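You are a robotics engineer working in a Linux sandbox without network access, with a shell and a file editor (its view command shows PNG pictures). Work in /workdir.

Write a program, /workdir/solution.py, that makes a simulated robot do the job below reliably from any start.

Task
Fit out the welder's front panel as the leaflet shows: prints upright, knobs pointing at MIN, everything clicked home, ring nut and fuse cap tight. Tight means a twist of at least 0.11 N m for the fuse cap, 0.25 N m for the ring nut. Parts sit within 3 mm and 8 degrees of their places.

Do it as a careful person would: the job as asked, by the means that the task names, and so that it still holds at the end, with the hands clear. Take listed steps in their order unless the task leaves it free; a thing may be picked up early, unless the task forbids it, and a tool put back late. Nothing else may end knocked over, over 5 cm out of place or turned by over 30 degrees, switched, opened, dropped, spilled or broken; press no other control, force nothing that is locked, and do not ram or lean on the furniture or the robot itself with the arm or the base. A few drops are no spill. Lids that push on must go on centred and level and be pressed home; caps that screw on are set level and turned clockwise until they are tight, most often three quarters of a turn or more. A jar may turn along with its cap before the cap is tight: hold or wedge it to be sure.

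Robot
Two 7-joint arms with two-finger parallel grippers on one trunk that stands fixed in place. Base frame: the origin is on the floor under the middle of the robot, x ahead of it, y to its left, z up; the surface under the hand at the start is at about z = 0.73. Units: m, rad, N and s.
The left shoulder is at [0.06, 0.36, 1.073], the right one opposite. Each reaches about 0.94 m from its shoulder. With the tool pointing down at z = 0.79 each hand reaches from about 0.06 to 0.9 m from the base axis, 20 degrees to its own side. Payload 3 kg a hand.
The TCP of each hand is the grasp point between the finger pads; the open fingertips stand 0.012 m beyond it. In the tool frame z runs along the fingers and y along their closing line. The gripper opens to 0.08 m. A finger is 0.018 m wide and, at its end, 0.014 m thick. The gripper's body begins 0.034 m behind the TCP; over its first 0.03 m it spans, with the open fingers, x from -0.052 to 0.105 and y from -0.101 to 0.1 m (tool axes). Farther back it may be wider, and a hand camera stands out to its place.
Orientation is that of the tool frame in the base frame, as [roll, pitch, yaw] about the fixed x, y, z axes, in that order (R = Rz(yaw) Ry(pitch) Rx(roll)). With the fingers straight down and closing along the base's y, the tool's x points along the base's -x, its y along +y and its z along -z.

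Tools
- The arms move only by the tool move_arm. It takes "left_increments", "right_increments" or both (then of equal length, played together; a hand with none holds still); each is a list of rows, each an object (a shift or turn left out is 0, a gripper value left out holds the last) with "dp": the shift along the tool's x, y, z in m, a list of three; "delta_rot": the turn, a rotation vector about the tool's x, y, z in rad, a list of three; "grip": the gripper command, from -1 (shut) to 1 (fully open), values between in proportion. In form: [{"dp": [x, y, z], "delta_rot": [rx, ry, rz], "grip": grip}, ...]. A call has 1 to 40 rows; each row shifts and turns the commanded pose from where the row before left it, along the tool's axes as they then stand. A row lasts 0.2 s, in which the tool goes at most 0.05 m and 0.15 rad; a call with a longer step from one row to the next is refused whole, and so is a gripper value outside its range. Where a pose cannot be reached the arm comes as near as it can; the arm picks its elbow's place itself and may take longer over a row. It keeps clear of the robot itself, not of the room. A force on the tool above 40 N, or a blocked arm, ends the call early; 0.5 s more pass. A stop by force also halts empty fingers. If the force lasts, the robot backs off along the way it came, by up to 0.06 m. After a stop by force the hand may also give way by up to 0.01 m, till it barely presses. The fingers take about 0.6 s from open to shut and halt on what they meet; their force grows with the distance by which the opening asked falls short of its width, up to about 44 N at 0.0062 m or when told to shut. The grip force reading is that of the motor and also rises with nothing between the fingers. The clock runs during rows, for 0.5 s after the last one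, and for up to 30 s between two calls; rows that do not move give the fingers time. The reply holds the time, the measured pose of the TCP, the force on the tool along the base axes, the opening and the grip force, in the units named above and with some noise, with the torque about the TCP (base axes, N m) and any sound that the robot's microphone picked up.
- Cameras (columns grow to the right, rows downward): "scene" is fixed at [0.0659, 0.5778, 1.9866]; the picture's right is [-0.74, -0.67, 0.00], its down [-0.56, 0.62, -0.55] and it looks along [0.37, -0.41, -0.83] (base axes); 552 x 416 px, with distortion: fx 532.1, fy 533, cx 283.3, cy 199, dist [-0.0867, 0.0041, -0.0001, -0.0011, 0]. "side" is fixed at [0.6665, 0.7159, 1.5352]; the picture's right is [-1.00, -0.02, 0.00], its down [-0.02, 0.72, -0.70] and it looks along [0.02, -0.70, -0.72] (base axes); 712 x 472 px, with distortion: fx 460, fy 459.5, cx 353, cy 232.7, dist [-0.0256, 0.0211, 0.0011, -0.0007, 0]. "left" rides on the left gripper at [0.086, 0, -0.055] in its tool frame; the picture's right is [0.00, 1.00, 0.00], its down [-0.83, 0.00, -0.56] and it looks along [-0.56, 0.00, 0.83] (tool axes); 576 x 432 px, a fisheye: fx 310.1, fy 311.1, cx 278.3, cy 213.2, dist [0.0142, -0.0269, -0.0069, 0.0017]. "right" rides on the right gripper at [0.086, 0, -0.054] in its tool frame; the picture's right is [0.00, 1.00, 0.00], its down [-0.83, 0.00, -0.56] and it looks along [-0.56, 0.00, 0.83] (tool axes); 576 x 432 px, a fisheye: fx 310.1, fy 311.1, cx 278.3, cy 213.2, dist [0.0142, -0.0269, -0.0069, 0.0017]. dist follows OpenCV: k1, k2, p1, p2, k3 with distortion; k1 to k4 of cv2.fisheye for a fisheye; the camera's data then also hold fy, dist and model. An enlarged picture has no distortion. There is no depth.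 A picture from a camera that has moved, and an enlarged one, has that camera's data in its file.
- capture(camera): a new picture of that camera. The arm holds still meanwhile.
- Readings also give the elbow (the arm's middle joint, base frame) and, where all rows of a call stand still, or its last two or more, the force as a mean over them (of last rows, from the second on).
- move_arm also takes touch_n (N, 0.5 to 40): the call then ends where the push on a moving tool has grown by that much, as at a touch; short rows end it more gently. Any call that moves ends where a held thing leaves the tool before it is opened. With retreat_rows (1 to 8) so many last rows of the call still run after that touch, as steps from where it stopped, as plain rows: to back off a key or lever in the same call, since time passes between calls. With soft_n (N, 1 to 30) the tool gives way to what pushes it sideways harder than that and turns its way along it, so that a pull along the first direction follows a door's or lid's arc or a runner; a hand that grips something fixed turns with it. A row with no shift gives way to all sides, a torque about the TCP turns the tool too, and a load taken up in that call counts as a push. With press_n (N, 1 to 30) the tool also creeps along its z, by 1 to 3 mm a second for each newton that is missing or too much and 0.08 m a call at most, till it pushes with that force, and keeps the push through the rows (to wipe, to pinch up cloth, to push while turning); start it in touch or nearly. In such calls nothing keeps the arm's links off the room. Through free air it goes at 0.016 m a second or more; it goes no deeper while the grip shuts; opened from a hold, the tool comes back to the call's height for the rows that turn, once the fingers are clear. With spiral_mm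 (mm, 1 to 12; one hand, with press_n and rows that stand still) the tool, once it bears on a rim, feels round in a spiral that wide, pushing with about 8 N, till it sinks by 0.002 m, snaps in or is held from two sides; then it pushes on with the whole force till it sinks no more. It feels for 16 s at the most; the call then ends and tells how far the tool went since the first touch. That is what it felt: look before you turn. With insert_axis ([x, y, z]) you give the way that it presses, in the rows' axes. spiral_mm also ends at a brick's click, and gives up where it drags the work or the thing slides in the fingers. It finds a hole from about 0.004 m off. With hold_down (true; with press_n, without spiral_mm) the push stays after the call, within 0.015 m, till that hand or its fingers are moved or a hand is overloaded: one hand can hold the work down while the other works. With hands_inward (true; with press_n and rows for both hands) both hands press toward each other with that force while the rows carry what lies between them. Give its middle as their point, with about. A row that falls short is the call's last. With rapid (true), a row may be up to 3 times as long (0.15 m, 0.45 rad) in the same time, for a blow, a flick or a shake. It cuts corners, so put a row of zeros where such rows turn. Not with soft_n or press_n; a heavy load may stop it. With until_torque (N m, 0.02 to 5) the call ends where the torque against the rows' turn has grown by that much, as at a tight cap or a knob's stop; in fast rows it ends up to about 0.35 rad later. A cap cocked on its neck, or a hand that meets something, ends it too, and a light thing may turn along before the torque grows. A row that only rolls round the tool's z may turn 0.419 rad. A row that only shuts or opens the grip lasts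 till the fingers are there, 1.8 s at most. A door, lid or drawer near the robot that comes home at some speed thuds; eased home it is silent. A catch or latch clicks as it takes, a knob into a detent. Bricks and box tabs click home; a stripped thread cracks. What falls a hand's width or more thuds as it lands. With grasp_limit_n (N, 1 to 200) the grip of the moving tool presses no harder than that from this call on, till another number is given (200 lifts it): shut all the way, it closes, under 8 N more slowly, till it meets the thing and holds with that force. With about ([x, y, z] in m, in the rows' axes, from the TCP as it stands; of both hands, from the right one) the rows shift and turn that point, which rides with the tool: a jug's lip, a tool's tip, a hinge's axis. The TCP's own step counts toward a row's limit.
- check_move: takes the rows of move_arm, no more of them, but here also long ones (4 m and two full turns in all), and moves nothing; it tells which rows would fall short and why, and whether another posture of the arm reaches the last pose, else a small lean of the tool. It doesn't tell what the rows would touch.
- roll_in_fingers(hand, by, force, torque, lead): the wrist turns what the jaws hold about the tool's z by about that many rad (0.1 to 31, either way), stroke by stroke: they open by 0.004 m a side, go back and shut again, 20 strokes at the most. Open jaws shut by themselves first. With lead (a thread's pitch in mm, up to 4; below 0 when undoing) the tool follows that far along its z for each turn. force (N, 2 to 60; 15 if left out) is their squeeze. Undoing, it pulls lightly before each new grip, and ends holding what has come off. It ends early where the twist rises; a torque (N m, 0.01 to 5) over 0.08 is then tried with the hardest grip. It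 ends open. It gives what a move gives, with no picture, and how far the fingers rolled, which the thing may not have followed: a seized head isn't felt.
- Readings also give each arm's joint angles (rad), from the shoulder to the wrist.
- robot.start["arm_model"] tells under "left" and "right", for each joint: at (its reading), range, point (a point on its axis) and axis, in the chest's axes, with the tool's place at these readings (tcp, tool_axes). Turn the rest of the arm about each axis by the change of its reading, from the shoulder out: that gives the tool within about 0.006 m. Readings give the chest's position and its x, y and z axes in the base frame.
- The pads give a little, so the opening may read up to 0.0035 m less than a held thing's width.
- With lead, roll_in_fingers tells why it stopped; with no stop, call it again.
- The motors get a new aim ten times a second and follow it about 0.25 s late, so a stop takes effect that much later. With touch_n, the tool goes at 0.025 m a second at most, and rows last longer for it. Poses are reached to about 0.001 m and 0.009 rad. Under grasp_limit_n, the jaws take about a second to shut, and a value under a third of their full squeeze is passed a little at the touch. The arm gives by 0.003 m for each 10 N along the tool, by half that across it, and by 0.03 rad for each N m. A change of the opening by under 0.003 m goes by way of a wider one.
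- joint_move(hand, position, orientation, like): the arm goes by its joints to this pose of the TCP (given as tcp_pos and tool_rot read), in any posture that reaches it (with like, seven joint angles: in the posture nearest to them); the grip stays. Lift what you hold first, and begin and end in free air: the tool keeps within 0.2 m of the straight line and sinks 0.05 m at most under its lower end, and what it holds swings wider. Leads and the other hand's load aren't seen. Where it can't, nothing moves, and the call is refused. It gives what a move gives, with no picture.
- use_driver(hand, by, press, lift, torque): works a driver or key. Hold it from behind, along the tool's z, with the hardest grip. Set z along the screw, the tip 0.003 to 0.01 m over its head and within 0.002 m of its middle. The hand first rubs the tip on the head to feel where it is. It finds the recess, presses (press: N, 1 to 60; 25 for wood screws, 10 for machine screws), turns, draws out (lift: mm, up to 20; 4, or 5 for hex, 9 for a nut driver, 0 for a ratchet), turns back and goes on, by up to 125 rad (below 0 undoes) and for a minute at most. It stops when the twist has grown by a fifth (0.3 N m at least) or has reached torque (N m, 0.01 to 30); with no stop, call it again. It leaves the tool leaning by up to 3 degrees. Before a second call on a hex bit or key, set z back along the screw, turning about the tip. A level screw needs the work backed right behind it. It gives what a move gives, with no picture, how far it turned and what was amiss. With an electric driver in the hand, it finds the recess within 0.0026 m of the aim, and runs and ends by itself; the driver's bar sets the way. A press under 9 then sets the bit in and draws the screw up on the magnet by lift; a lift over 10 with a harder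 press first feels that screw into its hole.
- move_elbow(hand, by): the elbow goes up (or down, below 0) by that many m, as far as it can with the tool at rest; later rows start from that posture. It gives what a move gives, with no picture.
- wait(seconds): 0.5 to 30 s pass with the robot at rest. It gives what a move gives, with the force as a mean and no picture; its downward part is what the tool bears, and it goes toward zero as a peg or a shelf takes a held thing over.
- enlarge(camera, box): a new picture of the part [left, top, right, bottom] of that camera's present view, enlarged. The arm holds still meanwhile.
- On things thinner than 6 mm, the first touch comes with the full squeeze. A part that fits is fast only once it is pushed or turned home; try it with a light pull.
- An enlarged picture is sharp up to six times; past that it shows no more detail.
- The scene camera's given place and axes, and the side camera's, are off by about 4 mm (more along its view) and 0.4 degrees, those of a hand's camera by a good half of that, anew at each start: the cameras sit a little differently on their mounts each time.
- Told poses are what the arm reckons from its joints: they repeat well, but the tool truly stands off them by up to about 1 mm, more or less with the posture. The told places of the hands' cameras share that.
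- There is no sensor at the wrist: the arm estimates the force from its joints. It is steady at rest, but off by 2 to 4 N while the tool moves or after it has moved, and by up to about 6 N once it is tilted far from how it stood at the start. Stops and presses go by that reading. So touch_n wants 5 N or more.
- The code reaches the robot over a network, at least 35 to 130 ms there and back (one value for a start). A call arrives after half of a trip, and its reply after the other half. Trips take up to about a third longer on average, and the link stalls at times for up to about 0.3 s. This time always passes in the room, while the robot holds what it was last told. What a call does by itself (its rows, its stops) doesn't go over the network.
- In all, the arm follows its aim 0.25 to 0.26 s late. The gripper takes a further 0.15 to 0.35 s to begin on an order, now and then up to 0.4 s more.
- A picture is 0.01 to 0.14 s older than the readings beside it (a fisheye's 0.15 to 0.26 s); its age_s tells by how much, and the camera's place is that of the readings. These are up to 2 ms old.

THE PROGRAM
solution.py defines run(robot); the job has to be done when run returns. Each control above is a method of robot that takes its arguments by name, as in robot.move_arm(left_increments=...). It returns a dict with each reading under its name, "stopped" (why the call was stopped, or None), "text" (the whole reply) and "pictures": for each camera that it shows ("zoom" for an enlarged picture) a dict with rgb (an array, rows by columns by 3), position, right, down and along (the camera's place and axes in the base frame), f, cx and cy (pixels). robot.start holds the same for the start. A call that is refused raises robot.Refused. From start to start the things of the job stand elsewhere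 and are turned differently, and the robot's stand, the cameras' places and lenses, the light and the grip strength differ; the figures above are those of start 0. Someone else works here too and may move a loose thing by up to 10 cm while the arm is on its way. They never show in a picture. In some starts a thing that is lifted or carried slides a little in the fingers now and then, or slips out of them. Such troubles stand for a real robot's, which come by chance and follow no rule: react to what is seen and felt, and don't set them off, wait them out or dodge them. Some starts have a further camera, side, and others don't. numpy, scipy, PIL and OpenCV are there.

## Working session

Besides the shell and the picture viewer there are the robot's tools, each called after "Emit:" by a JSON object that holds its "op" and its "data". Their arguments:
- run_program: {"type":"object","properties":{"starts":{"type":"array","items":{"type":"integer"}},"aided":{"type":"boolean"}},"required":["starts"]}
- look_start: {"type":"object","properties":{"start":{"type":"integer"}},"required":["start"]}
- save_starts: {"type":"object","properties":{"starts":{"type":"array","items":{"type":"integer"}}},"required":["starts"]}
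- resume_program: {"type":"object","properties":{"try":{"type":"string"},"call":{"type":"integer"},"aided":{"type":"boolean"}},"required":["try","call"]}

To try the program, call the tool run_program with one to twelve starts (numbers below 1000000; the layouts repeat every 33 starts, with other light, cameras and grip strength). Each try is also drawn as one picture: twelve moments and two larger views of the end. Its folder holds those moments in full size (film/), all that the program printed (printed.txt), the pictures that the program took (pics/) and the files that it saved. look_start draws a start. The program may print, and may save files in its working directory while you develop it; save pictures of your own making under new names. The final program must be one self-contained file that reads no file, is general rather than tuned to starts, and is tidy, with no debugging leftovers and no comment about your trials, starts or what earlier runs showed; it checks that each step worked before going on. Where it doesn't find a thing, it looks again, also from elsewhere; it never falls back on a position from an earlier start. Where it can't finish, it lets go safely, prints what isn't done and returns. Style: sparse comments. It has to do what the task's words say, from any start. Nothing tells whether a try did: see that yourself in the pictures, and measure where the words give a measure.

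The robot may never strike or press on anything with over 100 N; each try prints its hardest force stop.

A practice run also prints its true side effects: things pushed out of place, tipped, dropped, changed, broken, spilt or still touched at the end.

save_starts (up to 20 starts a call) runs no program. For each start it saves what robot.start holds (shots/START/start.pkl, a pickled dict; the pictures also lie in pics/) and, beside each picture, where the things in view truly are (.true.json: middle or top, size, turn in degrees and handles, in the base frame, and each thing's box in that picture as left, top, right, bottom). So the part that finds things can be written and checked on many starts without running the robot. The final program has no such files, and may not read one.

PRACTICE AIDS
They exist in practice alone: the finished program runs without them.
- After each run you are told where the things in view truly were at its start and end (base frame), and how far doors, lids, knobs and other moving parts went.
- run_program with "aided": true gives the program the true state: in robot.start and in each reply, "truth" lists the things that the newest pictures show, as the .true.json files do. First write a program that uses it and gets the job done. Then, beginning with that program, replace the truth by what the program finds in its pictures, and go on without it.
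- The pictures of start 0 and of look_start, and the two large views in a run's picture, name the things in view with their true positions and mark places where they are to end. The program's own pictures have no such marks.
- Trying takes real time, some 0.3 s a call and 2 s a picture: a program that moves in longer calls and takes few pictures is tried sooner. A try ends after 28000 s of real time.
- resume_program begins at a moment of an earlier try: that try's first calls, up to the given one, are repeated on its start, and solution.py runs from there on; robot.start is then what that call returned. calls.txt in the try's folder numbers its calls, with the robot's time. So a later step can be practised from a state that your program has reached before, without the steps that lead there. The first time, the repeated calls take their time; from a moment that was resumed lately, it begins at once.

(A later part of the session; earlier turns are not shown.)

```bash
cd /workdir; cat src/g_job.py
```

```text
# ---------------------------------------------------------------- the job

TRAVEL_Z = 0.865
HOVER = 0.045


def at_least(pose, z):
    return raised(pose, max(0, z - pose[2, 3]))


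def way_up(pose):
    """The steepest way out for fingers that stand beside a part."""
    return unit(np.array([0, 0, 1]) - pose[2, 1] * pose[:3, 1])


class Job:
    def __init__(self, robot):
        self.robot = robot
        self.arms = {name: Arm(robot, name) for name in HANDS}
        self.parts = leaflet_steps()
        self.connector = next(part for part in self.parts if part.name == "torch connector")
        self.guesses, self.failures = [], []
        self.first_views, self.bench, self.panel, self.panels = None, None, None, None

    def room(self, without=None):
        return Room(self.bench, [part for part in self.parts if part is not without and part.pose is not None])

    # ------------------------------------------------------------ moving

    def park(self, arm):
        """Brings the arm to rest above its side of the bench; returns whether it had to move."""
        rest = frame((0.48, SIDE[arm.name] * 0.36, 1.2), DOWN)
        if arm.near(rest, 0.02, 0.2):
            return False
        high = at_least(arm.pose, 0.96)
        high[:2, 3] = min(high[0, 3], 0.56), np.clip(high[1, 3], -0.36, 0.36)
        for pose in (high, rest):
            if self.bench is None:
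                arm.move(at_least(arm.pose, 1.02), at_least(pose, 1.02))
            else:
                self.travel(arm, pose, self.room())
            if arm.pose[2, 3] > 0.94 and arm.swing(rest, ELBOW_UP):
                break
        return True

    def use(self, name):
        """That arm in a good posture, with the other one out of its way."""
        self.park(self.arms[HANDS[1 - HANDS.index(name)]])
        if abs(self.arms[name].joints[2]) > 0.8:
            self.park(self.arms[name])
        return self.arms[name]

    @staticmethod
    def route(name, start, goal, room):
        """Poses that lead up, across and down to the goal, as clear of everything as can be."""
        def drawn_back(pose):
            return shifted(pose, [min(0, 0.56 - pose[0, 3]), 0, 0])

        best = (np.inf, None)
        for height, detour in itertools.product((TRAVEL_Z, 0.93, 1.03), (False, True)):
            up, over = at_least(start, height), at_least(goal, height)
            way = [up, drawn_back(up), drawn_back(over), over] if detour else [up, over]
            path = np.array(path_through(name, way, 0.02))
            fault = np.maximum(0.03 - room.clearance(name, path, 0.06, 0.014, 0.014), 0).sum()
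            fault += 0.05 * np.isinf(strain(name, path)).sum()
            if fault < best[0] - 0.002:
                best = fault, way
            if not fault:
                break
        return [*best[1], goal]

    def travel(self, arm, goal, room, **options):
        wall = self.bench.left if arm.name == "left" else -self.bench.right
        return arm.move(*self.route(arm.name, arm.pose, goal, room), leeway=wall - 0.105, **options)

    def reachable(self, arm, stops, room):
        """Asks the robot whether the arm can follow the routes through the stops."""
        way = [arm.pose]
        for stop in stops:
            way += self.route(arm.name, way[-1], stop, room)
        path = path_through(arm.name, way, 0.5, 0.6)
        try:
            reply = self.robot.check_move(**{arm.name + "_increments": Arm.rows(path)})
        except self.robot.Refused:
            return True
        log('check', arm.name, reply['text'][:230]) if 'fall short' in reply['text'] else None #DEV
        return "fall short" not in reply["text"]

    # ------------------------------------------------------------ looking

    def wide_view(self, arm):
        return View(self.robot.capture(camera=arm.name)["pictures"][arm.name], arm)

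    def zoom(self, arm, point, reach):
        """An enlarged view of what lies within reach of the point."""
        lens = arm.lens
        local = apply(inverse(arm.pose @ arm.mount @ frame(arm.correction[:3], turn(arm.correction[3:]))), point)
        middle = lens_pixels(local, lens["f"], np.array([lens["cx"], lens["cy"]]), lens["dist"])
        size = np.array(lens["rgb"].shape[1::-1])
        half = int(np.clip(lens["f"] * math.atan2(reach, np.linalg.norm(local)), 46, size[1] / 2 - 2))
        column, row = (int(c) for c in np.clip(middle, half, size - half))
        reply = self.robot.enlarge(camera=arm.name, box=[column - half, row - half, column + half, row + half])
        return View(reply["pictures"]["zoom"], arm)

    def vantages(self, arm, point, distances, count, room):
        """Tool poses from which the camera sees the point well, from different sides."""
        poses, rays, costs = [], [], []
        for heading, slant, distance in itertools.product(np.arange(-150, 181, 30) * DEG,
                                                          np.array([10, 24, 38, 50]) * DEG, distances):
            rays.append(yawed(heading) @ (math.sin(slant), 0, -math.cos(slant)))
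            poses.append(arm.looking(point - distance * rays[-1], heading, slant))
            hidden = 1 - self.bench.in_sight(point + disc(0.025, -0.004, 8), point - distance * rays[-1]).mean()
            costs.append(4 * hidden + 8 * (distance - distances[0]) + 0.4 * slant ** 2)
        poses, rays = np.array(poses), np.array(rays)
        costs = costs + 0.5 * strain(arm.name, poses)
        costs[room.clearance(arm.name, poses, 0.08, 0.014, 0.014) < 0.02] = np.inf
        chosen = []
        while len(chosen) < count and np.isfinite(costs.min()):
            chosen.append(costs.argmin())
            costs += 1.5 * np.exp(-np.square(rays - rays[chosen[-1]]).sum(-1) / 0.4)
            costs[chosen[-1]] = np.inf
        return sorted(poses[chosen], key=lambda pose: attitude(arm.name, pose)[2])

    def views_of(self, arm, point, distances, count, reach=None):
        room, views = self.room(), []
        for pose in self.vantages(arm, point, distances, count, room):
            self.travel(arm, pose, room, pause=2)
            views.append(self.zoom(arm, point, reach) if reach else self.wide_view(arm))
        return views

    def sweep(self):
        """Wide views of the whole bench, lane by lane from the middle outward."""
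        views = []
        for name in HANDS:
            arm, stations = self.use(name), [(0.43, 14), (0.56, 24), (0.68, 34)]
            self.park(arm)
            for lane in (0.11, 0.32, 0.53):
                if lane > 0.4:
                    _, _, right, left = mat_extent(mat_seen(views))
                    lane = min(lane, (left if name == "left" else -right) - 0.14)
                    if lane < 0.37:
                        break
                for x, slant in stations:
                    arm.move(arm.looking((x, SIDE[name] * lane, 1.06), 0, slant * DEG), pause=2)
                    views.append(self.wide_view(arm))
                stations.reverse()
        return views

    def locate_panel(self):
        for _ in range(3):
            self.first_views = self.sweep()
            panel = find_panel(self.first_views)
            if panel is not None:
                self.bench = Bench(self.first_views, panel)
                near = [view for name in HANDS[::-1]
                        for view in self.views_of(self.use(name), panel[:3, 3], (0.25, 0.32), 5, 0.14)]
                self.panel, self.panels = calibrate(near, panel)
            if self.panel is not None:
                log('panel', self.panel[:3, 3], lean_and_yaw(self.panel[:3, :3])[1] / DEG, 'arms', (self.panels['left'] - self.panel)[:3, 3] * 1000, [a.correction * 1000 for a in self.arms.values()]) #DEV
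                for view in self.first_views:
                    view.place(view.arm.correction)
                return
        raise Trouble("the panel is not to be seen")

    def survey(self, views):
        """Finds the bench's fixed things and the loose parts."""
        self.bench = Bench(views, self.panel)
        self.bench.fix(self.parts)
        for view in views:
            earlier = min(self.first_views, key=lambda first: np.linalg.norm(first.position - view.position))
            if earlier is not view and np.linalg.norm(earlier.position - view.position) < 0.01:
                view.earlier = earlier
        self.search(views, ~self.bench.panel if views is self.first_views else self.bench.inside)

    def search(self, views, region):
        """Adds what the views show in the region; what was known of it before counts for less."""
        parts = [part for part in self.parts if not part.mounted]
        for guess in self.guesses:
            if self.bench.height(guess.middle, region):
                guess.credit, guess.views = 0.2 * min(guess.credit, 1), None
        self.guesses += guess_places([part for part in parts if part.shape is not FUSE], views, self.bench, region)
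        self.assign()
        log('search', ' '.join(f'{p.name[:2]}{p.name.split()[-1][0]}:' + (describe(p.guess) if p.guess else 'NONE') for p in parts)) #DEV

    def assign(self):
        chosen = share_out([guess for guess in self.guesses if plausible(guess, self.bench)])
        for part in self.parts:
            if not part.mounted:
                part.guess = chosen.get(part)
                part.pose = part.guess and part.guess.pose

    def forget(self, point, radius):
        self.guesses = [guess for guess in self.guesses if np.linalg.norm((guess.middle - point)[:2]) > radius]

    def nearer_hand(self, point):
        return "left" if point[1] > 0 else "right"

    def inspect(self, part, hand=None):
        """Looks closely at where the part is thought to be, and settles what is there."""
        point, doubtful = part.middle, part.troubles or tilt_of(part.pose) > 0.01 or not part.guess.coloured
        hints = {part: []}
        for guess in sorted(self.guesses, key=lambda guess: -guess.worth):
            if guess.overlaps(part.guess) and guess.worth > 0.15 * part.guess.worth and not guess.part.mounted:
                hints.setdefault(guess.part, []).extend([guess.pose] * (tilt_of(guess.pose) > 0.01))
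        for other in self.parts:
            unsure = not (other.mounted or other.guess and other.guess.coloured and other.guess.agreement > 0.45)
            if doubtful and unsure and FUSE not in (part.shape, other.shape):
                hints.setdefault(other, [])
        reach = max(other.shape.radius for other in hints) + LOOK_MARGIN + 0.008
        arm = self.use(hand or self.nearer_hand(point))
        views = self.views_of(arm, point, (0.21, 0.27, 0.35), 3 if doubtful else 2, reach)
        if not views:
            raise Trouble(f"there is no view of the {part.name}")
        self.forget(point, 0.6 * part.shape.radius)
        found = close_guesses(list(hints), views, point[:2], self.bench, hints)
        self.guesses += found
        self.assign()
        log('inspect', part.name, arm.name, len(views), [g.part.name + ':' + describe(g) for g in sorted(found, key=lambda g: -g.worth)[:3]]) #DEV

    def comb(self, part, xy, loose=True):
        """Searches enlarged views for what the wide ones miss: the fuse, or a part on the panel."""
        views = self.views_of(self.use(self.nearer_hand(xy)), np.r_[xy, BOARD_Z], (0.33, 0.38), 3, 0.14)
        found = [] #DEV
        k = len(self.guesses) #DEV
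        if views and part.shape is FUSE:
            self.guesses += fuse_in_board(part, views, xy, self.bench)
            self.guesses += loose_fuse(part, views, xy, 0.14, self.bench) if loose else []
        elif views:
            self.guesses += comb_jig(part, views, self.bench)
        self.assign()
        log('fuse' if part.shape is FUSE else 'comb', xy, [describe(g) for g in sorted(self.guesses[k:], key=lambda g: -g.worth)[:4]]) #DEV

    def look_around(self, point):
        views = self.views_of(self.use(self.nearer_hand(point)), np.r_[point[:2], TABLE_Z], (0.32, 0.38), 4)
        self.search(views, np.linalg.norm(BENCH.points(0)[..., :2] - point[:2], axis=-1) < 0.16)

    def searches(self, part):
        """Searches ever wider; yields after each step what a guess must be worth to be looked into."""
        yield 12
        if part.shape is FUSE:
            labels, count = ndimage.label(self.bench.boards)
            boards = [BENCH.at(ndimage.center_of_mass(labels == i + 1), 0)[:2] for i in range(count)]
            first = self.panel[:2, 3] if part.last_seen is None else part.last_seen[:2]
            around = sorted(first + corners((-0.17, 0, 0.17), np.arange(-2, 3) * 0.17, (0,))[:, :2],
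                            key=lambda xy: np.linalg.norm(xy - first))
            places = [(xy, False) for xy in sorted(boards, key=lambda xy: xy[1])]
            places.insert(len(places) if part.last_seen is None else 0, (first, True))
            for xy, loose in places + [(xy, True) for xy in around[1:] if self.bench.height(xy, self.bench.inside)]:
                self.comb(part, xy, loose)
                yield 12
        else:
            if part.last_seen is not None:
                self.look_around(part.last_seen)
                yield 12
            self.survey(self.sweep())
            yield 12
            for other in self.parts:
                if other.guess and not (other.mounted or other.guess.coloured or other.guess.views):
                    self.inspect(other)
                    yield 12
            self.comb(part, self.panel[:2, 3])
            yield 12
        yield 0

    def find(self, part):
        """Makes sure of where the part is."""
        for least in self.searches(part):
            for _ in range(4):
                if part.guess is None or part.guess.worth < least or part.guess.views:
                    break
                if part.last_seen is None and part.shape is not FUSE:
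                    part.last_seen = part.middle
                plan = next(plans_for(part, self.room(part), self.panels), None) if part.guess.upright else None
                self.inspect(part, plan and plan.hand)
            if part.guess is not None and part.guess.views:
                part.last_seen = part.middle
                return
        raise Trouble(f"the {part.name} is not to be found")

    # ------------------------------------------------------------ taking and setting down

    def choose(self, part):
        room, refused = self.room(part), []
        for plan in plans_for(part, room, self.panels, self.failures):
            stops = np.array([part.pose @ plan.grip, plan.goal @ plan.hold])
            if any(hand == plan.hand and np.abs(stops - other).max() < 0.3 for hand, other in refused):
                continue
            arm = self.use(plan.hand)
            if self.reachable(arm, stops, room) or self.park(arm) and self.reachable(arm, stops, room):
                log('plan', part.name, plan.hand, 'final' if plan.final else 'stage', f'{plan.cost:.1f} pitch {np.arccos(-plan.hold[2, 2]) / DEG:.0f} at', plan.hold[:3, 3] * 1000, f'w {plan.width * 1000:.0f} open {plan.opening * 1000:.0f} rel {plan.release * 1000:.0f} goal', plan.goal[:3, 3], f'tilt {tilt_of(plan.goal) / DEG:.0f}') #DEV
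                return plan
            refused.append((plan.hand, stops))
            if len(refused) > 7:
                break
        return None

    def last_look(self, arm, part):
        """From just above the part: it must still be there, and its pose is made more exact."""
        guess = part.guess
        view = self.zoom(arm, part.middle, part.shape.radius + LOOK_MARGIN + 0.004)
        *earlier, last = fine_patches([part], [*guess.views, view], part.middle, self.bench)
        alone = refine([last], guess.shape, guess.pose, np.eye(6)[:2], [3 * MM])
        here, there = (agreement([last], guess.shape, pose) for pose in (guess.pose, alone))
        log('last look', describe(Guess(part, guess.shape, guess.pose, [last])), f'bare {last.bare(guess.shape, guess.pose):.2f} there {there:.2f} alone', (alone - guess.pose)[:3, 3] * 1000) #DEV
        if (last.bare(guess.shape, guess.pose) > 0.3 and here < 0.3
                or np.linalg.norm((alone - guess.pose)[:3, 3]) > 3.5 * MM and there > max(here + 0.15, 0.4)):
            raise Trouble(f"the {part.name} has moved")
        if here > 0.5 * guess.agreement:
            freedoms = freedoms_of(guess.shape, guess.pose, guess.upright)
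            part.pose = refine([last] * len(earlier) + earlier, guess.shape, guess.pose, freedoms, [0.7 * MM])
        if guess.upright and part.shape.dial:
            part.pose = part.pose @ frame(rotation=yawed(print_turn(part.shape, part.pose, [*guess.views, view])))
            log('turned', describe(Guess(part, guess.shape, part.pose))) #DEV

    def take(self, arm, part, plan):
        grip = part.pose @ plan.grip
        back = way_up(grip)
        if not self.travel(arm, shifted(grip, HOVER * back), self.room(part), opening=plan.opening, pause=2):
            self.failures.append((arm.name, grip))
            self.park(arm)
            raise Trouble(f"the arm does not get to the {part.name}")
        self.last_look(arm, part)
        grip = part.pose @ plan.grip
        self.failures.append((arm.name, grip))
        arm.settle(shifted(grip, 0.7 * HOVER * back))
        if not arm.ease(grip) or not arm.settle(grip):
            log('blocked', (arm.pose - grip)[:3, 3] * 1000, arm.reply['stopped']) #DEV
            arm.move(shifted(arm.pose, HOVER * back), step=0.01)
            raise Trouble(f"the fingers do not get to the {part.name}")
        arm.shut(15 if part.shape is FUSE else 200)
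        log('grip', f'{arm.opening * 1000:.1f} of {plan.width * 1000:.1f}', arm.reply[arm.name + '_force']) #DEV
        least, most = (-4.5 * MM, 2 * MM) if plan.final else (-max(0.35 * plan.width, 4.5 * MM), 9 * MM)
        if not max(plan.width + least, 2.5 * MM) < arm.opening < plan.width + most:
            self.let_go(arm, plan.opening)
            raise Trouble(f"the fingers missed the {part.name}")
        self.failures.pop()
        self.forget(part.middle, 0.6 * part.shape.radius)
        self.guesses = [guess for guess in self.guesses if guess.part is not part or not guess.views]
        arm.loaded, part.pose, part.guess, part.just_moved = True, None, None, False
        if not self.on_thread(arm, part, plan):
            arm.move(shifted(grip, HOVER * back), step=0.012)
            self.check_held(arm, part)

    def on_thread(self, arm, part, plan):
        """Whether a part that screws on is so far down that it must not be pulled."""
        off = (arm.pose @ inverse(plan.hold) - part.target(self.panels[arm.name]))[:3, 3]
        return bool(part.thread) and np.linalg.norm(off[:2]) < 5 * MM and off[2] < part.entry - part.seat - 4.5 * MM

    def expect(self, part, pose):
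        """Notes where a part has just been left."""
        self.guesses += [Guess(other, other.shape, pose) for other in self.parts
                         if other is part or other.twin_of(part) and not other.mounted]
        self.assign()

    def check_held(self, arm, part):
        if arm.reply["stopped"]:
            arm.rest()
        part.last_seen = arm.pose[:3, 3]
        if arm.opening < 2.5 * MM:
            arm.loaded, target = False, part.target(self.panel)
            if np.linalg.norm((target[:3, 3] - part.last_seen)[:2]) < 0.025:
                self.expect(part, raised(target, part.entry - part.seat))
            raise Trouble(f"the {part.name} slipped out of the fingers")

    def carry(self, arm, part, goal):
        for _ in range(2):
            arrived = self.travel(arm, goal, self.room())
            self.check_held(arm, part)
            if arrived:
                return
        raise Trouble(f"the {part.name} cannot be carried there")

    def let_go(self, arm, opening):
        arm.open(max(opening, arm.opening + 4 * MM))
        arm.loaded = False
        arm.move(shifted(arm.pose, HOVER * way_up(arm.pose)), step=0.012, pause=2)

    def put_down(self, arm, part, plan):
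        down = plan.goal @ plan.hold
        self.carry(arm, part, raised(down, 0.025))
        arm.ease(raised(down, 0.3 * MM), 6)
        self.check_held(arm, part)
        pose = arm.pose @ inverse(plan.hold)
        log('put down', (arm.pose - down)[:3, 3] * 1000, arm.reply['stopped']) #DEV
        self.let_go(arm, plan.release)
        part.just_moved = True
        if tilt_of(pose) < 40 * DEG:
            pose = resting(part.shape, yawed(lean_and_yaw(pose[:3, :3])[1]), pose[:2, 3], TABLE_Z)
        self.expect(part, pose)

    def put_aside(self, arm, part, plan):
        """Frees the hand of a part that could not be brought to its goal."""
        room = self.room()
        try:
            if arm.ease(raised(arm.pose, 0.02), 15) and set_down(plan, part.shape, plan.goal[:3, :3], room,
                                                                 room.free_spots(3)):
                self.put_down(arm, part, plan)
        except (Trouble, self.robot.Refused) as trouble:
            print(trouble)
        if arm.loaded:
            arm.ease(raised(arm.pose, TABLE_Z - arm.pose[2, 3]), 6)
            part.last_seen = arm.pose[:3, 3]
            self.let_go(arm, plan.opening)

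    # ------------------------------------------------------------ mounting

    def insert(self, arm, part, plan):
        """Feels the part into its hole."""
        seat, depth = plan.goal @ plan.hold, part.entry - part.seat
        above = raised(seat, self.panels[arm.name][2, 3] + part.entry + 4 * MM - plan.goal[2, 3])
        pressing = {"insert_axis": (-seat[2, :3]).tolist(), "press_n": 25 if part.clicks else 12}
        if self.on_thread(arm, part, plan):
            arm.send([{}] * 10, **pressing)
            return
        self.carry(arm, part, raised(above, 0.022))
        arm.settle(raised(above, 0.022))
        self.zoom(arm, apply(arm.pose @ inverse(plan.hold), part.shape.middle), part.shape.radius + 0.012) #DEV
        log('in hand', part.name, truth_in_hand(part, arm.pose @ inverse(plan.hold))) #DEV
        # Feeling about in a hole that a loose part has already found would only drag it askew.
        loose = not (part.clicks or part.shape is FUSE)
        for spiral in [{}] * loose + [{"spiral_mm": 3}, {"spiral_mm": 6}]:
            arm.heard = ""
            if arm.ease(above):
                arm.settle(above)
            self.check_held(arm, part)
            arm.send([{}] * 10, **spiral, **pressing)
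            why = str(arm.reply['stopped'])[-130:-43] #DEV
            self.check_held(arm, part)
            log('insert', spiral.get('spiral_mm'), (arm.pose - seat)[:3, 3] * 1000, arm.heard, f'{arm.opening * 1000:.1f}', arm.reply[arm.name + '_force'], why) #DEV
            entered = arm.pose[2, 3] - seat[2, 3] < (depth - 4.5 * MM if spiral else 3 * MM)
            if part.clicks and entered and "snap" not in arm.heard:
                arm.send([{}] * 8, **pressing | {"press_n": 30})
                log('press', (arm.pose - seat)[:3, 3] * 1000, arm.heard) #DEV
            if "snap" in arm.heard or entered and not part.clicks:
                return
            if not arm.ease(raised(arm.pose, above[2, 3] + 3 * MM - arm.pose[2, 3]), 15 if part.thread else 35):
                if part.thread:
                    return
        raise Trouble(f"the {part.name} does not go in")

    def screw(self, arm, part, plan):
        """Turns the part till it is tight. If that fails, or leaves a print askew, it is taken off again."""
        lead, travel, torque = part.thread
        seat, rolled, fault = plan.goal @ plan.hold, 0, "does not get tight"
        arm.open(arm.opening + 6 * MM)
        arm.settle(seat)
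        for _ in range(4):
            reply = arm.roll(12, lead, torque=torque)
            log('roll', reply['fingers rolled'], reply['stopped'], reply.get('heard'), arm.pose[:3, 3]) #DEV
            rolled += abs(reply["fingers rolled"])
            if tight := "torque" in (reply["stopped"] or ""):
                break
        if tight and rolled > 0.6 * 2 * math.pi * travel / lead:
            self.let_go(arm, 0)
            printed, most = (self.connector, 6.5) if part.shape is NUT else (part, 8 if part.troubles < 3 else 180)
            if self.is_straight(arm, printed, most):
                return
            arm.ease(raised(seat, -travel * MM))
            arm.loaded, fault = True, f"went on with the {printed.name} askew"
        for _ in range(3):
            if "come off" in (arm.roll(-12, -lead)["stopped"] or ""):
                break
        arm.shut(200)
        self.check_held(arm, part)
        raise Trouble(f"the {part.name} {fault}")

    def is_straight(self, arm, part, most=6.5):
        """Whether the print of a part in its place is upright within so many degrees, seen from where the arm is."""
        pose = part.home(self.panel)
        view = self.zoom(arm, apply(pose, 2 * part.shape.middle), 0.025)
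        log('turn', part.name, f'{print_turn(part.shape, pose, [view], 180) / DEG:.0f}', (_truth(part) or {}).get('yaw')) #DEV
        return abs(print_turn(part.shape, pose, [view], 180)) <= most * DEG

    def reject(self, part, fault):
        """Notes that a part in its place has to be taken out and fitted anew."""
        part.mounted = False
        self.bench.fix(self.parts)
        self.expect(part, part.target(self.panel))
        raise Trouble(f"the {part.name} {fault}")

    def press_home(self, arm, part, plan):
        """Presses on the part's top with the fingertips; returns how far it stands above its seat."""
        rotation = (plan.goal @ plan.hold)[:3, :3]
        edge = (np.clip(-0.09 * rotation[2, 0], -9 * MM, 9 * MM), 0, 12 * MM)
        top = apply(part.target(self.panels[arm.name]), 2 * part.shape.middle)
        touching = frame(top - rotation @ edge, rotation)
        arm.move(raised(touching, 0.02), opening=max(plan.width - 0.024, 0), pause=5)
        arm.ease(raised(touching, -5 * MM), 8)
        high = arm.pose[2, 3] - touching[2, 3]
        log('top', f'{high * 1000:.1f}', arm.reply[arm.name + '_force']) #DEV
        arm.move(raised(touching, HOVER), step=0.012, opening=plan.release, pause=4)
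        return high

    def mount(self, arm, part, plan):
        self.insert(arm, part, plan)
        if part.thread:
            self.screw(arm, part, plan)
        else:
            self.let_go(arm, plan.release)
            if not part.clicks and abs(self.press_home(arm, part, plan)) > 2.5 * MM:
                self.reject(part, "is not seated")
            if part.shape.dial and not self.is_straight(arm, part):
                self.reject(part, "is not straight")
        log('mounted', part.name) #DEV
        part.pose, part.mounted = part.home(self.panel), True
        self.bench.fix(self.parts)
        self.assign()

    def recheck_connector(self):
        """Nothing keys the connector, so a mishap with the nut may have turned it."""
        top = apply(self.connector.pose, 2 * self.connector.shape.middle)
        views = self.views_of(self.use(self.nearer_hand(top)), top, (0.21, 0.27), 2, 0.025)
        log('recheck', print_turn(self.connector.shape, self.connector.pose, views, 180) / DEG, (_truth(self.connector) or {}).get('yaw')) #DEV
        if views and abs(print_turn(self.connector.shape, self.connector.pose, views, 180)) > 4.5 * DEG:
            self.reject(self.connector, "has turned")

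    def handle(self, part):
        """Takes the part and mounts it, or brings it to where that will be possible."""
        self.find(part)
        if part.shape is NUT and part.troubles and np.linalg.norm((part.pose - self.connector.pose)[:2, 3]) > 0.03:
            self.recheck_connector()
        plan = self.choose(part)
        if plan is None:
            part.guess.views = None
            raise Trouble(f"there is no way to take the {part.name}")
        arm = self.use(plan.hand)
        try:
            self.take(arm, part, plan)
            (self.mount if plan.final else self.put_down)(arm, part, plan)
        except (Trouble, self.robot.Refused):
            if arm.loaded:
                self.put_aside(arm, part, plan)
            elif part.guess is not None:
                part.guess.views = None
            raise

    def fit_parts(self):
        """Works on the first step that is not done, till all are or one has used up its attempts."""
        while todo := [part for part in self.parts if not part.mounted]:
            todo = [part for part in todo if not hasattr(part, 'skip')] #DEV
            if not todo: return #DEV
            part = todo[0]
            part.attempts += 1
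            if part.attempts > 14 or part.troubles > 5: #DEV
                print(f"not done: the {part.name}"); part.skip = True; continue #DEV
            if part.attempts > 14:
                return
            try:
                self.handle(part)
            except (Trouble, self.robot.Refused) as trouble:
                print(trouble)
                part.troubles += 1
                part.troubles += 4 * ("to be found" in str(trouble)) #DEV

    def run(self):
        try:
            self.locate_panel()
            self.survey(self.first_views)
            self.fit_parts()
        except (Trouble, self.robot.Refused) as trouble:
            print(trouble)
        for arm in self.arms.values():
            self.park(arm)
        missing = [part.name for part in self.parts if not part.mounted]
        print("not done: " + ", ".join(missing) if missing else "the panel is fitted out")


def run(robot):
    robot = Spy(robot) #DEV
    job = Job(robot)
    robot.job = job #DEV
    try: #DEV
        job.run()
    except Exception as e: #DEV
        import traceback; log('CRASH', traceback.format_exc()); _print('CRASH', repr(e)[:200]) #DEV
    finally: #DEV
        robot.finish() #DEV
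```

```bash
cd /workdir; cat src/a_core.py; cat src/b_view.py
```

```text
"""Fits out the welder's front panel, following the leaflet's steps."""
import functools
import itertools
import math

import cv2
import numpy as np
from scipy import ndimage
from scipy.optimize import least_squares, linear_sum_assignment, minimize
from scipy.spatial.transform import Rotation

MM = 0.001
DEG = math.pi / 180
TABLE_Z = 0.73
HANDS = ("left", "right")
DOWN = np.diag([-1.0, 1.0, -1.0])
SHOULDER = {"left": np.array([0.06, 0.36, 1.073]), "right": np.array([0.06, -0.36, 1.073])}
SIDE = {"left": 1, "right": -1}
CAMERA_PITCH = 0.596
ELBOW_UP = [0, -0.45, 0, 2.0, 0, 1.6, 0]


class Trouble(Exception):
    """A step did not work out; the caller may look again and retry."""


# ---------------------------------------------------------------- geometry

def turn(vector):
    return cv2.Rodrigues(np.asarray(vector, float))[0]


def turn_of(matrix):
    return Rotation.from_matrix(matrix).as_rotvec()


def yawed(angle):
    return turn([0, 0, angle])


def frame(position=(0, 0, 0), rotation=np.eye(3)):
    pose = np.eye(4)
    pose[:3, :3], pose[:3, 3] = rotation, position
    return pose


def inverse(pose):
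    return frame(-pose[:3, :3].T @ pose[:3, 3], pose[:3, :3].T)


def apply(pose, points):
    return np.asarray(points) @ pose[:3, :3].T + pose[:3, 3]


def shifted(pose, shift):
    return frame(pose[:3, 3] + shift, pose[:3, :3])


def raised(pose, height):
    return shifted(pose, [0, 0, height])


def unit(vectors):
    return vectors / (np.linalg.norm(vectors, axis=-1, keepdims=True) + 1e-12)


def wrap(angle):
    return (angle + math.pi) % (2 * math.pi) - math.pi


def tilt_of(pose):
    return math.acos(np.clip(pose[2, 2], -1, 1))


def lean_and_yaw(rotation):
    """Splits a rotation into a lean (rotation vector) that follows a turn about the vertical."""
    axis = np.array([-rotation[1, 2], rotation[0, 2], 0.0])
    size = np.linalg.norm(axis)
    lean = axis / size * math.atan2(size, rotation[2, 2]) if size > 1e-9 else np.zeros(3)
    flat = turn(-lean) @ rotation
    return lean, math.atan2(flat[1, 0], flat[0, 0])


# ---------------------------------------------------------------- arms

def attitude(name, pose):
    """The tool's lean and yaw, the yaw counted so that it never passes through the wrist's stop."""
    lean, yaw = lean_and_yaw(pose[:3, :3] @ DOWN)
    ahead = pose[:3, 3] - SHOULDER[name]
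    centre = math.atan2(ahead[1], ahead[0]) - SIDE[name] * 45 * DEG
    return np.array([lean[0], lean[1], centre + wrap(yaw - centre)])


def path_through(name, poses, step, swing=0.14):
    path = [poses[0]]
    for a, b in zip(poses, poses[1:]):
        start = attitude(name, a)
        change = attitude(name, b) - start
        shift = b[:3, 3] - a[:3, 3]
        angle = np.linalg.norm(change[:2]) + abs(change[2])
        count = math.ceil(max(np.linalg.norm(shift) / step, angle / swing) - 1e-6)
        for share in np.arange(1, count + 1) / max(count, 1):
            x, y, yaw = start + share * change
            path.append(frame(a[:3, 3] + share * shift, turn([x, y, 0]) @ yawed(yaw) @ DOWN))
    return path


class Arm:
    def __init__(self, robot, name):
        self.robot, self.name = robot, name
        self.reply = robot.start
        self.lens = robot.start["pictures"][name]
        self.mount = inverse(self.pose) @ camera_frame(self.lens)
        self.correction = np.zeros(6)
        self.mat_tones, self.heard, self.loaded = [], "", False

    @property
    def pose(self):
        rotation = Rotation.from_euler("xyz", self.reply[self.name + "_tool_rot"]).as_matrix()
        return frame(self.reply[self.name + "_tcp_pos"], rotation)

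    @property
    def opening(self):
        return self.reply[self.name + "_opening"]

    @property
    def joints(self):
        return np.array(self.reply[self.name + "_joint angles"])

    @property
    def elbow_out(self):
        return SIDE[self.name] * self.reply[self.name + "_elbow"][1]

    def swing(self, pose, posture):
        """Goes there by the joints; returns whether it got there."""
        orientation = Rotation.from_matrix(pose[:3, :3]).as_euler("xyz").tolist()
        try:
            self.reply = self.robot.joint_move(hand=self.name, position=pose[:3, 3].tolist(),
                                               orientation=orientation, like=list(map(float, posture)))
        except self.robot.Refused:
            return False
        return self.near(pose, 0.02, 0.2)

    def swivel(self):
        """The joints' motion that leaves the tool at rest, and how far that takes the elbow outward."""
        model, link, twists = self.robot.start["arm_model"][self.name], np.eye(4), []
        for axis, point, angle in zip(np.array(model["axis"]), np.array(model["point"]), self.joints - model["at"]):
            twists.append(np.r_[link[:3, :3] @ axis, np.cross(apply(link, point), link[:3, :3] @ axis)])
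            link = link @ frame(point, turn(axis * angle)) @ frame(-point)
        motion = np.linalg.svd(np.transpose(twists))[2][-1]
        spin = motion[:3] @ np.array(twists)[:3, :3]
        return motion, SIDE[self.name] * np.cross(spin, self.reply[self.name + "_elbow"] - SHOULDER[self.name])[1]

    def tuck(self):
        """The elbow drifts as the tool moves; this brings it back in."""
        for _ in range(4):
            excess = self.elbow_out - SIDE[self.name] * Posture(self.name, self.pose[None]).elbow[0, 1]
            if excess < 0.012:
                break
            motion, outward = self.swivel()
            self.swing(self.pose, self.joints - motion * np.clip((excess + 0.01) / outward, -0.7, 0.7))
            self.rest()

    @staticmethod
    def rows(path):
        steps = [inverse(a) @ b for a, b in zip(path, path[1:])]
        return [{"dp": s[:3, 3].round(7).tolist(), "delta_rot": turn_of(s[:3, :3]).round(7).tolist()} for s in steps]

    def send(self, rows, **options):
        self.reply = self.robot.move_arm(**{self.name + "_increments": rows}, **options)
        self.heard += str(self.reply.get("heard") or "")
        return self.reply

    def move(self, *poses, step=0.04, opening=None, pause=0, leeway=np.inf, **options):
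        """Goes through the poses and stands still for some rows; returns whether the last pose was reached.

        leeway: how far out the elbow may go."""
        path = path_through(self.name, [self.pose, *poses], step)
        path += path[-1:] * max(pause, len(path) == 1)
        rows = self.rows(path)
        if opening is not None:
            rows[len(rows) // 3]["grip"] = grip_for(opening)
        elbows = SIDE[self.name] * Posture(self.name, np.array(path)).elbow[:, 1]
        drifts = [0.09 * np.linalg.norm(row["delta_rot"]) + 0.2 * np.linalg.norm(row["dp"]) for row in rows]
        done = 0
        while done < len(rows):
            ahead = elbows[done + 1:] + max(self.elbow_out - elbows[done], 0) + np.cumsum(drifts[done:])
            count = int(np.clip(np.argmax(np.r_[ahead, np.inf] >= leeway), 3, 40))
            if self.send(rows[done:done + count], **options)["stopped"]:
                return False
            done += count
            if self.elbow_out > leeway - 0.045:
                self.tuck()
        return self.near(poses[-1], 8 * MM, 0.06)

    def ease(self, pose, force=10):
        """Goes there slowly and stops at a touch; returns whether it got there."""
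        self.move(pose, step=0.005, touch_n=force)
        return self.near(pose, 2 * MM, 0.03)

    def rest(self):
        self.send([{}])

    def near(self, pose, distance, angle):
        off = inverse(self.pose) @ pose
        return np.linalg.norm(off[:3, 3]) < distance and np.linalg.norm(turn_of(off[:3, :3])) < angle

    def settle(self, pose):
        for _ in range(2):
            if self.near(pose, 0.45 * MM, 0.006):
                break
            self.move(pose)
        return self.near(pose, 2.2 * MM, 0.03)

    def open(self, width):
        self.send([{"grip": grip_for(width)}])

    def shut(self, force):
        self.send([{"grip": -1}], grasp_limit_n=force)

    def roll(self, angle, lead, **options):
        self.reply = self.robot.roll_in_fingers(hand=self.name, by=angle, force=30, lead=lead, **options)
        return self.reply

    def looking(self, position, heading, slant):
        """The tool pose that puts the camera there, slanted from the vertical toward the heading."""
        rotation = yawed(heading) @ turn([0, CAMERA_PITCH - slant, 0]) @ DOWN
        return frame(np.asarray(position) - rotation @ self.mount[:3, 3], rotation)


def grip_for(width):
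    return float(min(1.0, width / 0.04 - 1))


def camera_frame(picture):
    axes = np.column_stack([picture["right"], picture["down"], picture["along"]])
    left, _, right = np.linalg.svd(axes)
    return frame(picture["position"], left @ right)


# ---------------------------------------------------------------- pictures

MAT_HUES = np.array([-0.34, -0.07])
MAT, BOARD, PANEL_FACE = np.array([[0, 0, 0], [0.55, 0.32, 0], [-0.1, 0.18, 0.33]])


def tones_of(rgb):
    """Brightness, redness and blueness on a log scale."""
    logs = np.log(cv2.GaussianBlur(rgb.astype(np.float32), (0, 0), 0.7) + 10)
    return cv2.transform(logs, np.array([[1 / 3, 1 / 3, 1 / 3], [1, -1, 0], [0, -1, 1]]))


def likeness(tones, tone, spread):
    return np.exp(-((tones[..., 1] - tone[1]) ** 2 + (tones[..., 2] - tone[2]) ** 2) / spread ** 2)


def corners(x, y, z):
    return np.array([[a, b, c] for a in x for b in y for c in z], float)


def finger_blocks(opening):
    """Convex pieces of the two fingers, as corner points in the tool frame."""
    blocks = []
    for side in (-1, 1):
        def level(z, half_width, inner, outer):
            return corners((-half_width, half_width), side * (opening / 2 / MM + np.array([inner, outer])), (z,))
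        blocks.append(np.vstack([level(12, 9, 0, 12), level(-7, 9.5, 0, 17)]) * MM)
        blocks.append(np.vstack([level(-5, 10, 3, 17), level(-24, 11, 5, 27), level(-36, 11, -2, 28)]) * MM)
    return blocks


class View:
    """One picture with the place of its camera."""

    def __init__(self, picture, arm):
        self.arm, self.tool, self.opening = arm, arm.pose, arm.opening
        self.rgb = np.ascontiguousarray(picture["rgb"], np.uint8)
        self.told = camera_frame(picture)
        self.focal = np.array([picture["f"], picture.get("fy", picture["f"])])
        self.centre = np.array([picture["cx"], picture["cy"]]) - 0.4
        self.fisheye = picture["dist"] if picture.get("model") == "fisheye" else None
        self.place(arm.correction)
        self.valid = self.unobstructed()
        self.balance, self.earlier = self.mat_tone(), None

    def place(self, correction):
        self.pose = self.told @ frame(correction[:3], turn(correction[3:]))
        self.position = self.pose[:3, 3]

    def project(self, points):
        local = (np.asarray(points) - self.position) @ self.pose[:3, :3]
        return lens_pixels(local, self.focal, self.centre, self.fisheye)

    def rays(self, pixels):
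        flat = (np.asarray(pixels, float) - self.centre) / self.focal
        depth = np.ones(flat.shape[:-1] + (1,))
        if self.fisheye is not None:
            seen = angle = np.linalg.norm(flat, axis=-1, keepdims=True) + 1e-9
            for _ in range(5):
                angle = seen / fisheye_stretch(angle, self.fisheye)
            flat, depth = flat / seen * np.sin(angle), np.cos(angle)
        return np.concatenate([flat, depth], -1) @ self.pose[:3, :3].T

    def on_level(self, pixels, z):
        rays = self.rays(pixels)
        return self.position + rays * ((z - self.position[2]) / np.minimum(rays[..., 2:], -1e-3))

    def unobstructed(self):
        height, width = self.rgb.shape[:2]
        valid = np.ones((height, width), np.uint8)
        if self.fisheye is not None:
            rows, columns = np.ogrid[:height, :width]
            valid[np.hypot(columns - self.centre[0], rows - self.centre[1]) > 305] = 0
        palm = [corners((0.01, 0.028), (y, y + 0.02), (-0.05, -0.034)) for y in np.arange(-0.1, 0.09, 0.02)]
        for block in finger_blocks(self.opening) + palm:
            pixels = np.clip(self.project(apply(self.tool, block)), -3000, 3000)
            cv2.fillConvexPoly(valid, cv2.convexHull(pixels.astype(np.int32)), 0)
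        margin = 2 * int(self.focal[0] * 0.012) + 1
        return cv2.erode(valid, np.ones((margin, margin), np.uint8)) if self.fisheye is not None else valid

    @property
    @functools.lru_cache(maxsize=6)
    def tones(self):
        """Brightness and two hues, relative to the bench mat."""
        return tones_of(self.rgb) - self.balance

    def mat_tone(self):
        sample = tones_of(self.rgb)[::3, ::3][self.valid[::3, ::3] > 0]
        if self.fisheye is not None:
            mat = np.linalg.norm(sample[:, 1:] - MAT_HUES, axis=1) < 0.18
            if mat.mean() > 0.2:
                self.arm.mat_tones.append(np.median(sample[mat], 0))
        usual, *hues = np.median(self.arm.mat_tones or [np.r_[np.median(sample[:, 0]), MAT_HUES]], 0)
        levels = [sample[np.linalg.norm(sample[:, 1:] - hues - tone[1:], axis=1) < 0.06, 0] - tone[0]
                  for tone in (MAT, BOARD, PANEL_FACE)]
        levels = np.concatenate(levels)
        level = np.clip(np.median(levels) if len(levels) > 0.05 * len(sample) else usual, usual - 0.25, usual + 0.4)
        return np.float32([level, *hues])

    def changes(self):
        """What looks different from an earlier view from the same place, if there is one."""
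        if self.earlier is None:
            return np.zeros(self.valid.shape, np.float32)
        points = self.on_level(np.dstack(np.indices(self.valid.shape)[::-1]), TABLE_Z + 0.03)
        before, seen = self.earlier.resample(self.earlier.tones, points)
        low, high = (limit(before, np.ones((3, 3), np.uint8)) for limit in (cv2.erode, cv2.dilate))
        excess = np.maximum(low - self.tones, self.tones - high) / np.float32([0.3, 0.14, 0.14])
        return np.clip(2 * excess.max(2) - 0.6, 0, 1) * seen * self.valid

    def resample(self, image, points):
        """The image's values at a grid of points, and where they are in view."""
        pixels = self.project(points).astype(np.float32)
        values = cv2.remap(image, pixels[..., 0], pixels[..., 1], cv2.INTER_LINEAR)
        return values, cv2.remap(self.valid, pixels[..., 0], pixels[..., 1], cv2.INTER_NEAREST) > 0


def fisheye_stretch(angle, k):
    square = angle * angle
    return 1 + square * (k[0] + square * (k[1] + square * (k[2] + square * k[3])))


def lens_pixels(local, focal, centre, fisheye):
    if fisheye is None:
        return centre + focal * local[..., :2] / np.maximum(local[..., 2:], 1e-3)
    radius = np.linalg.norm(local[..., :2], axis=-1, keepdims=True) + 1e-9
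    angle = np.minimum(np.arctan2(radius, local[..., 2:]), 1.3)
    return centre + focal * local[..., :2] / radius * angle * fisheye_stretch(angle, fisheye)


class Grid:
    """A level raster over the table: rows run along x, columns along y."""

    def __init__(self, x, y, cell):
        self.origin, self.cell = np.array([x[0], y[0]]), cell
        self.shape = round((x[1] - x[0]) / cell), round((y[1] - y[0]) / cell)

    def points(self, z):
        rows, columns = np.indices(self.shape)
        return self.at(np.stack([rows, columns], -1), z)

    def at(self, cells, z):
        xy = self.origin + np.asarray(cells) * self.cell
        return np.concatenate([xy, np.full(xy.shape[:-1] + (1,), z)], -1)

    def cells(self, points):
        return (np.asarray(points)[..., :2] - self.origin) / self.cell

    def fill(self, image, points, value):
        outline = cv2.convexHull(np.round(self.cells(points)[:, ::-1] * 16).astype(np.int32))
        cv2.fillConvexPoly(image, outline, value, shift=4)
```

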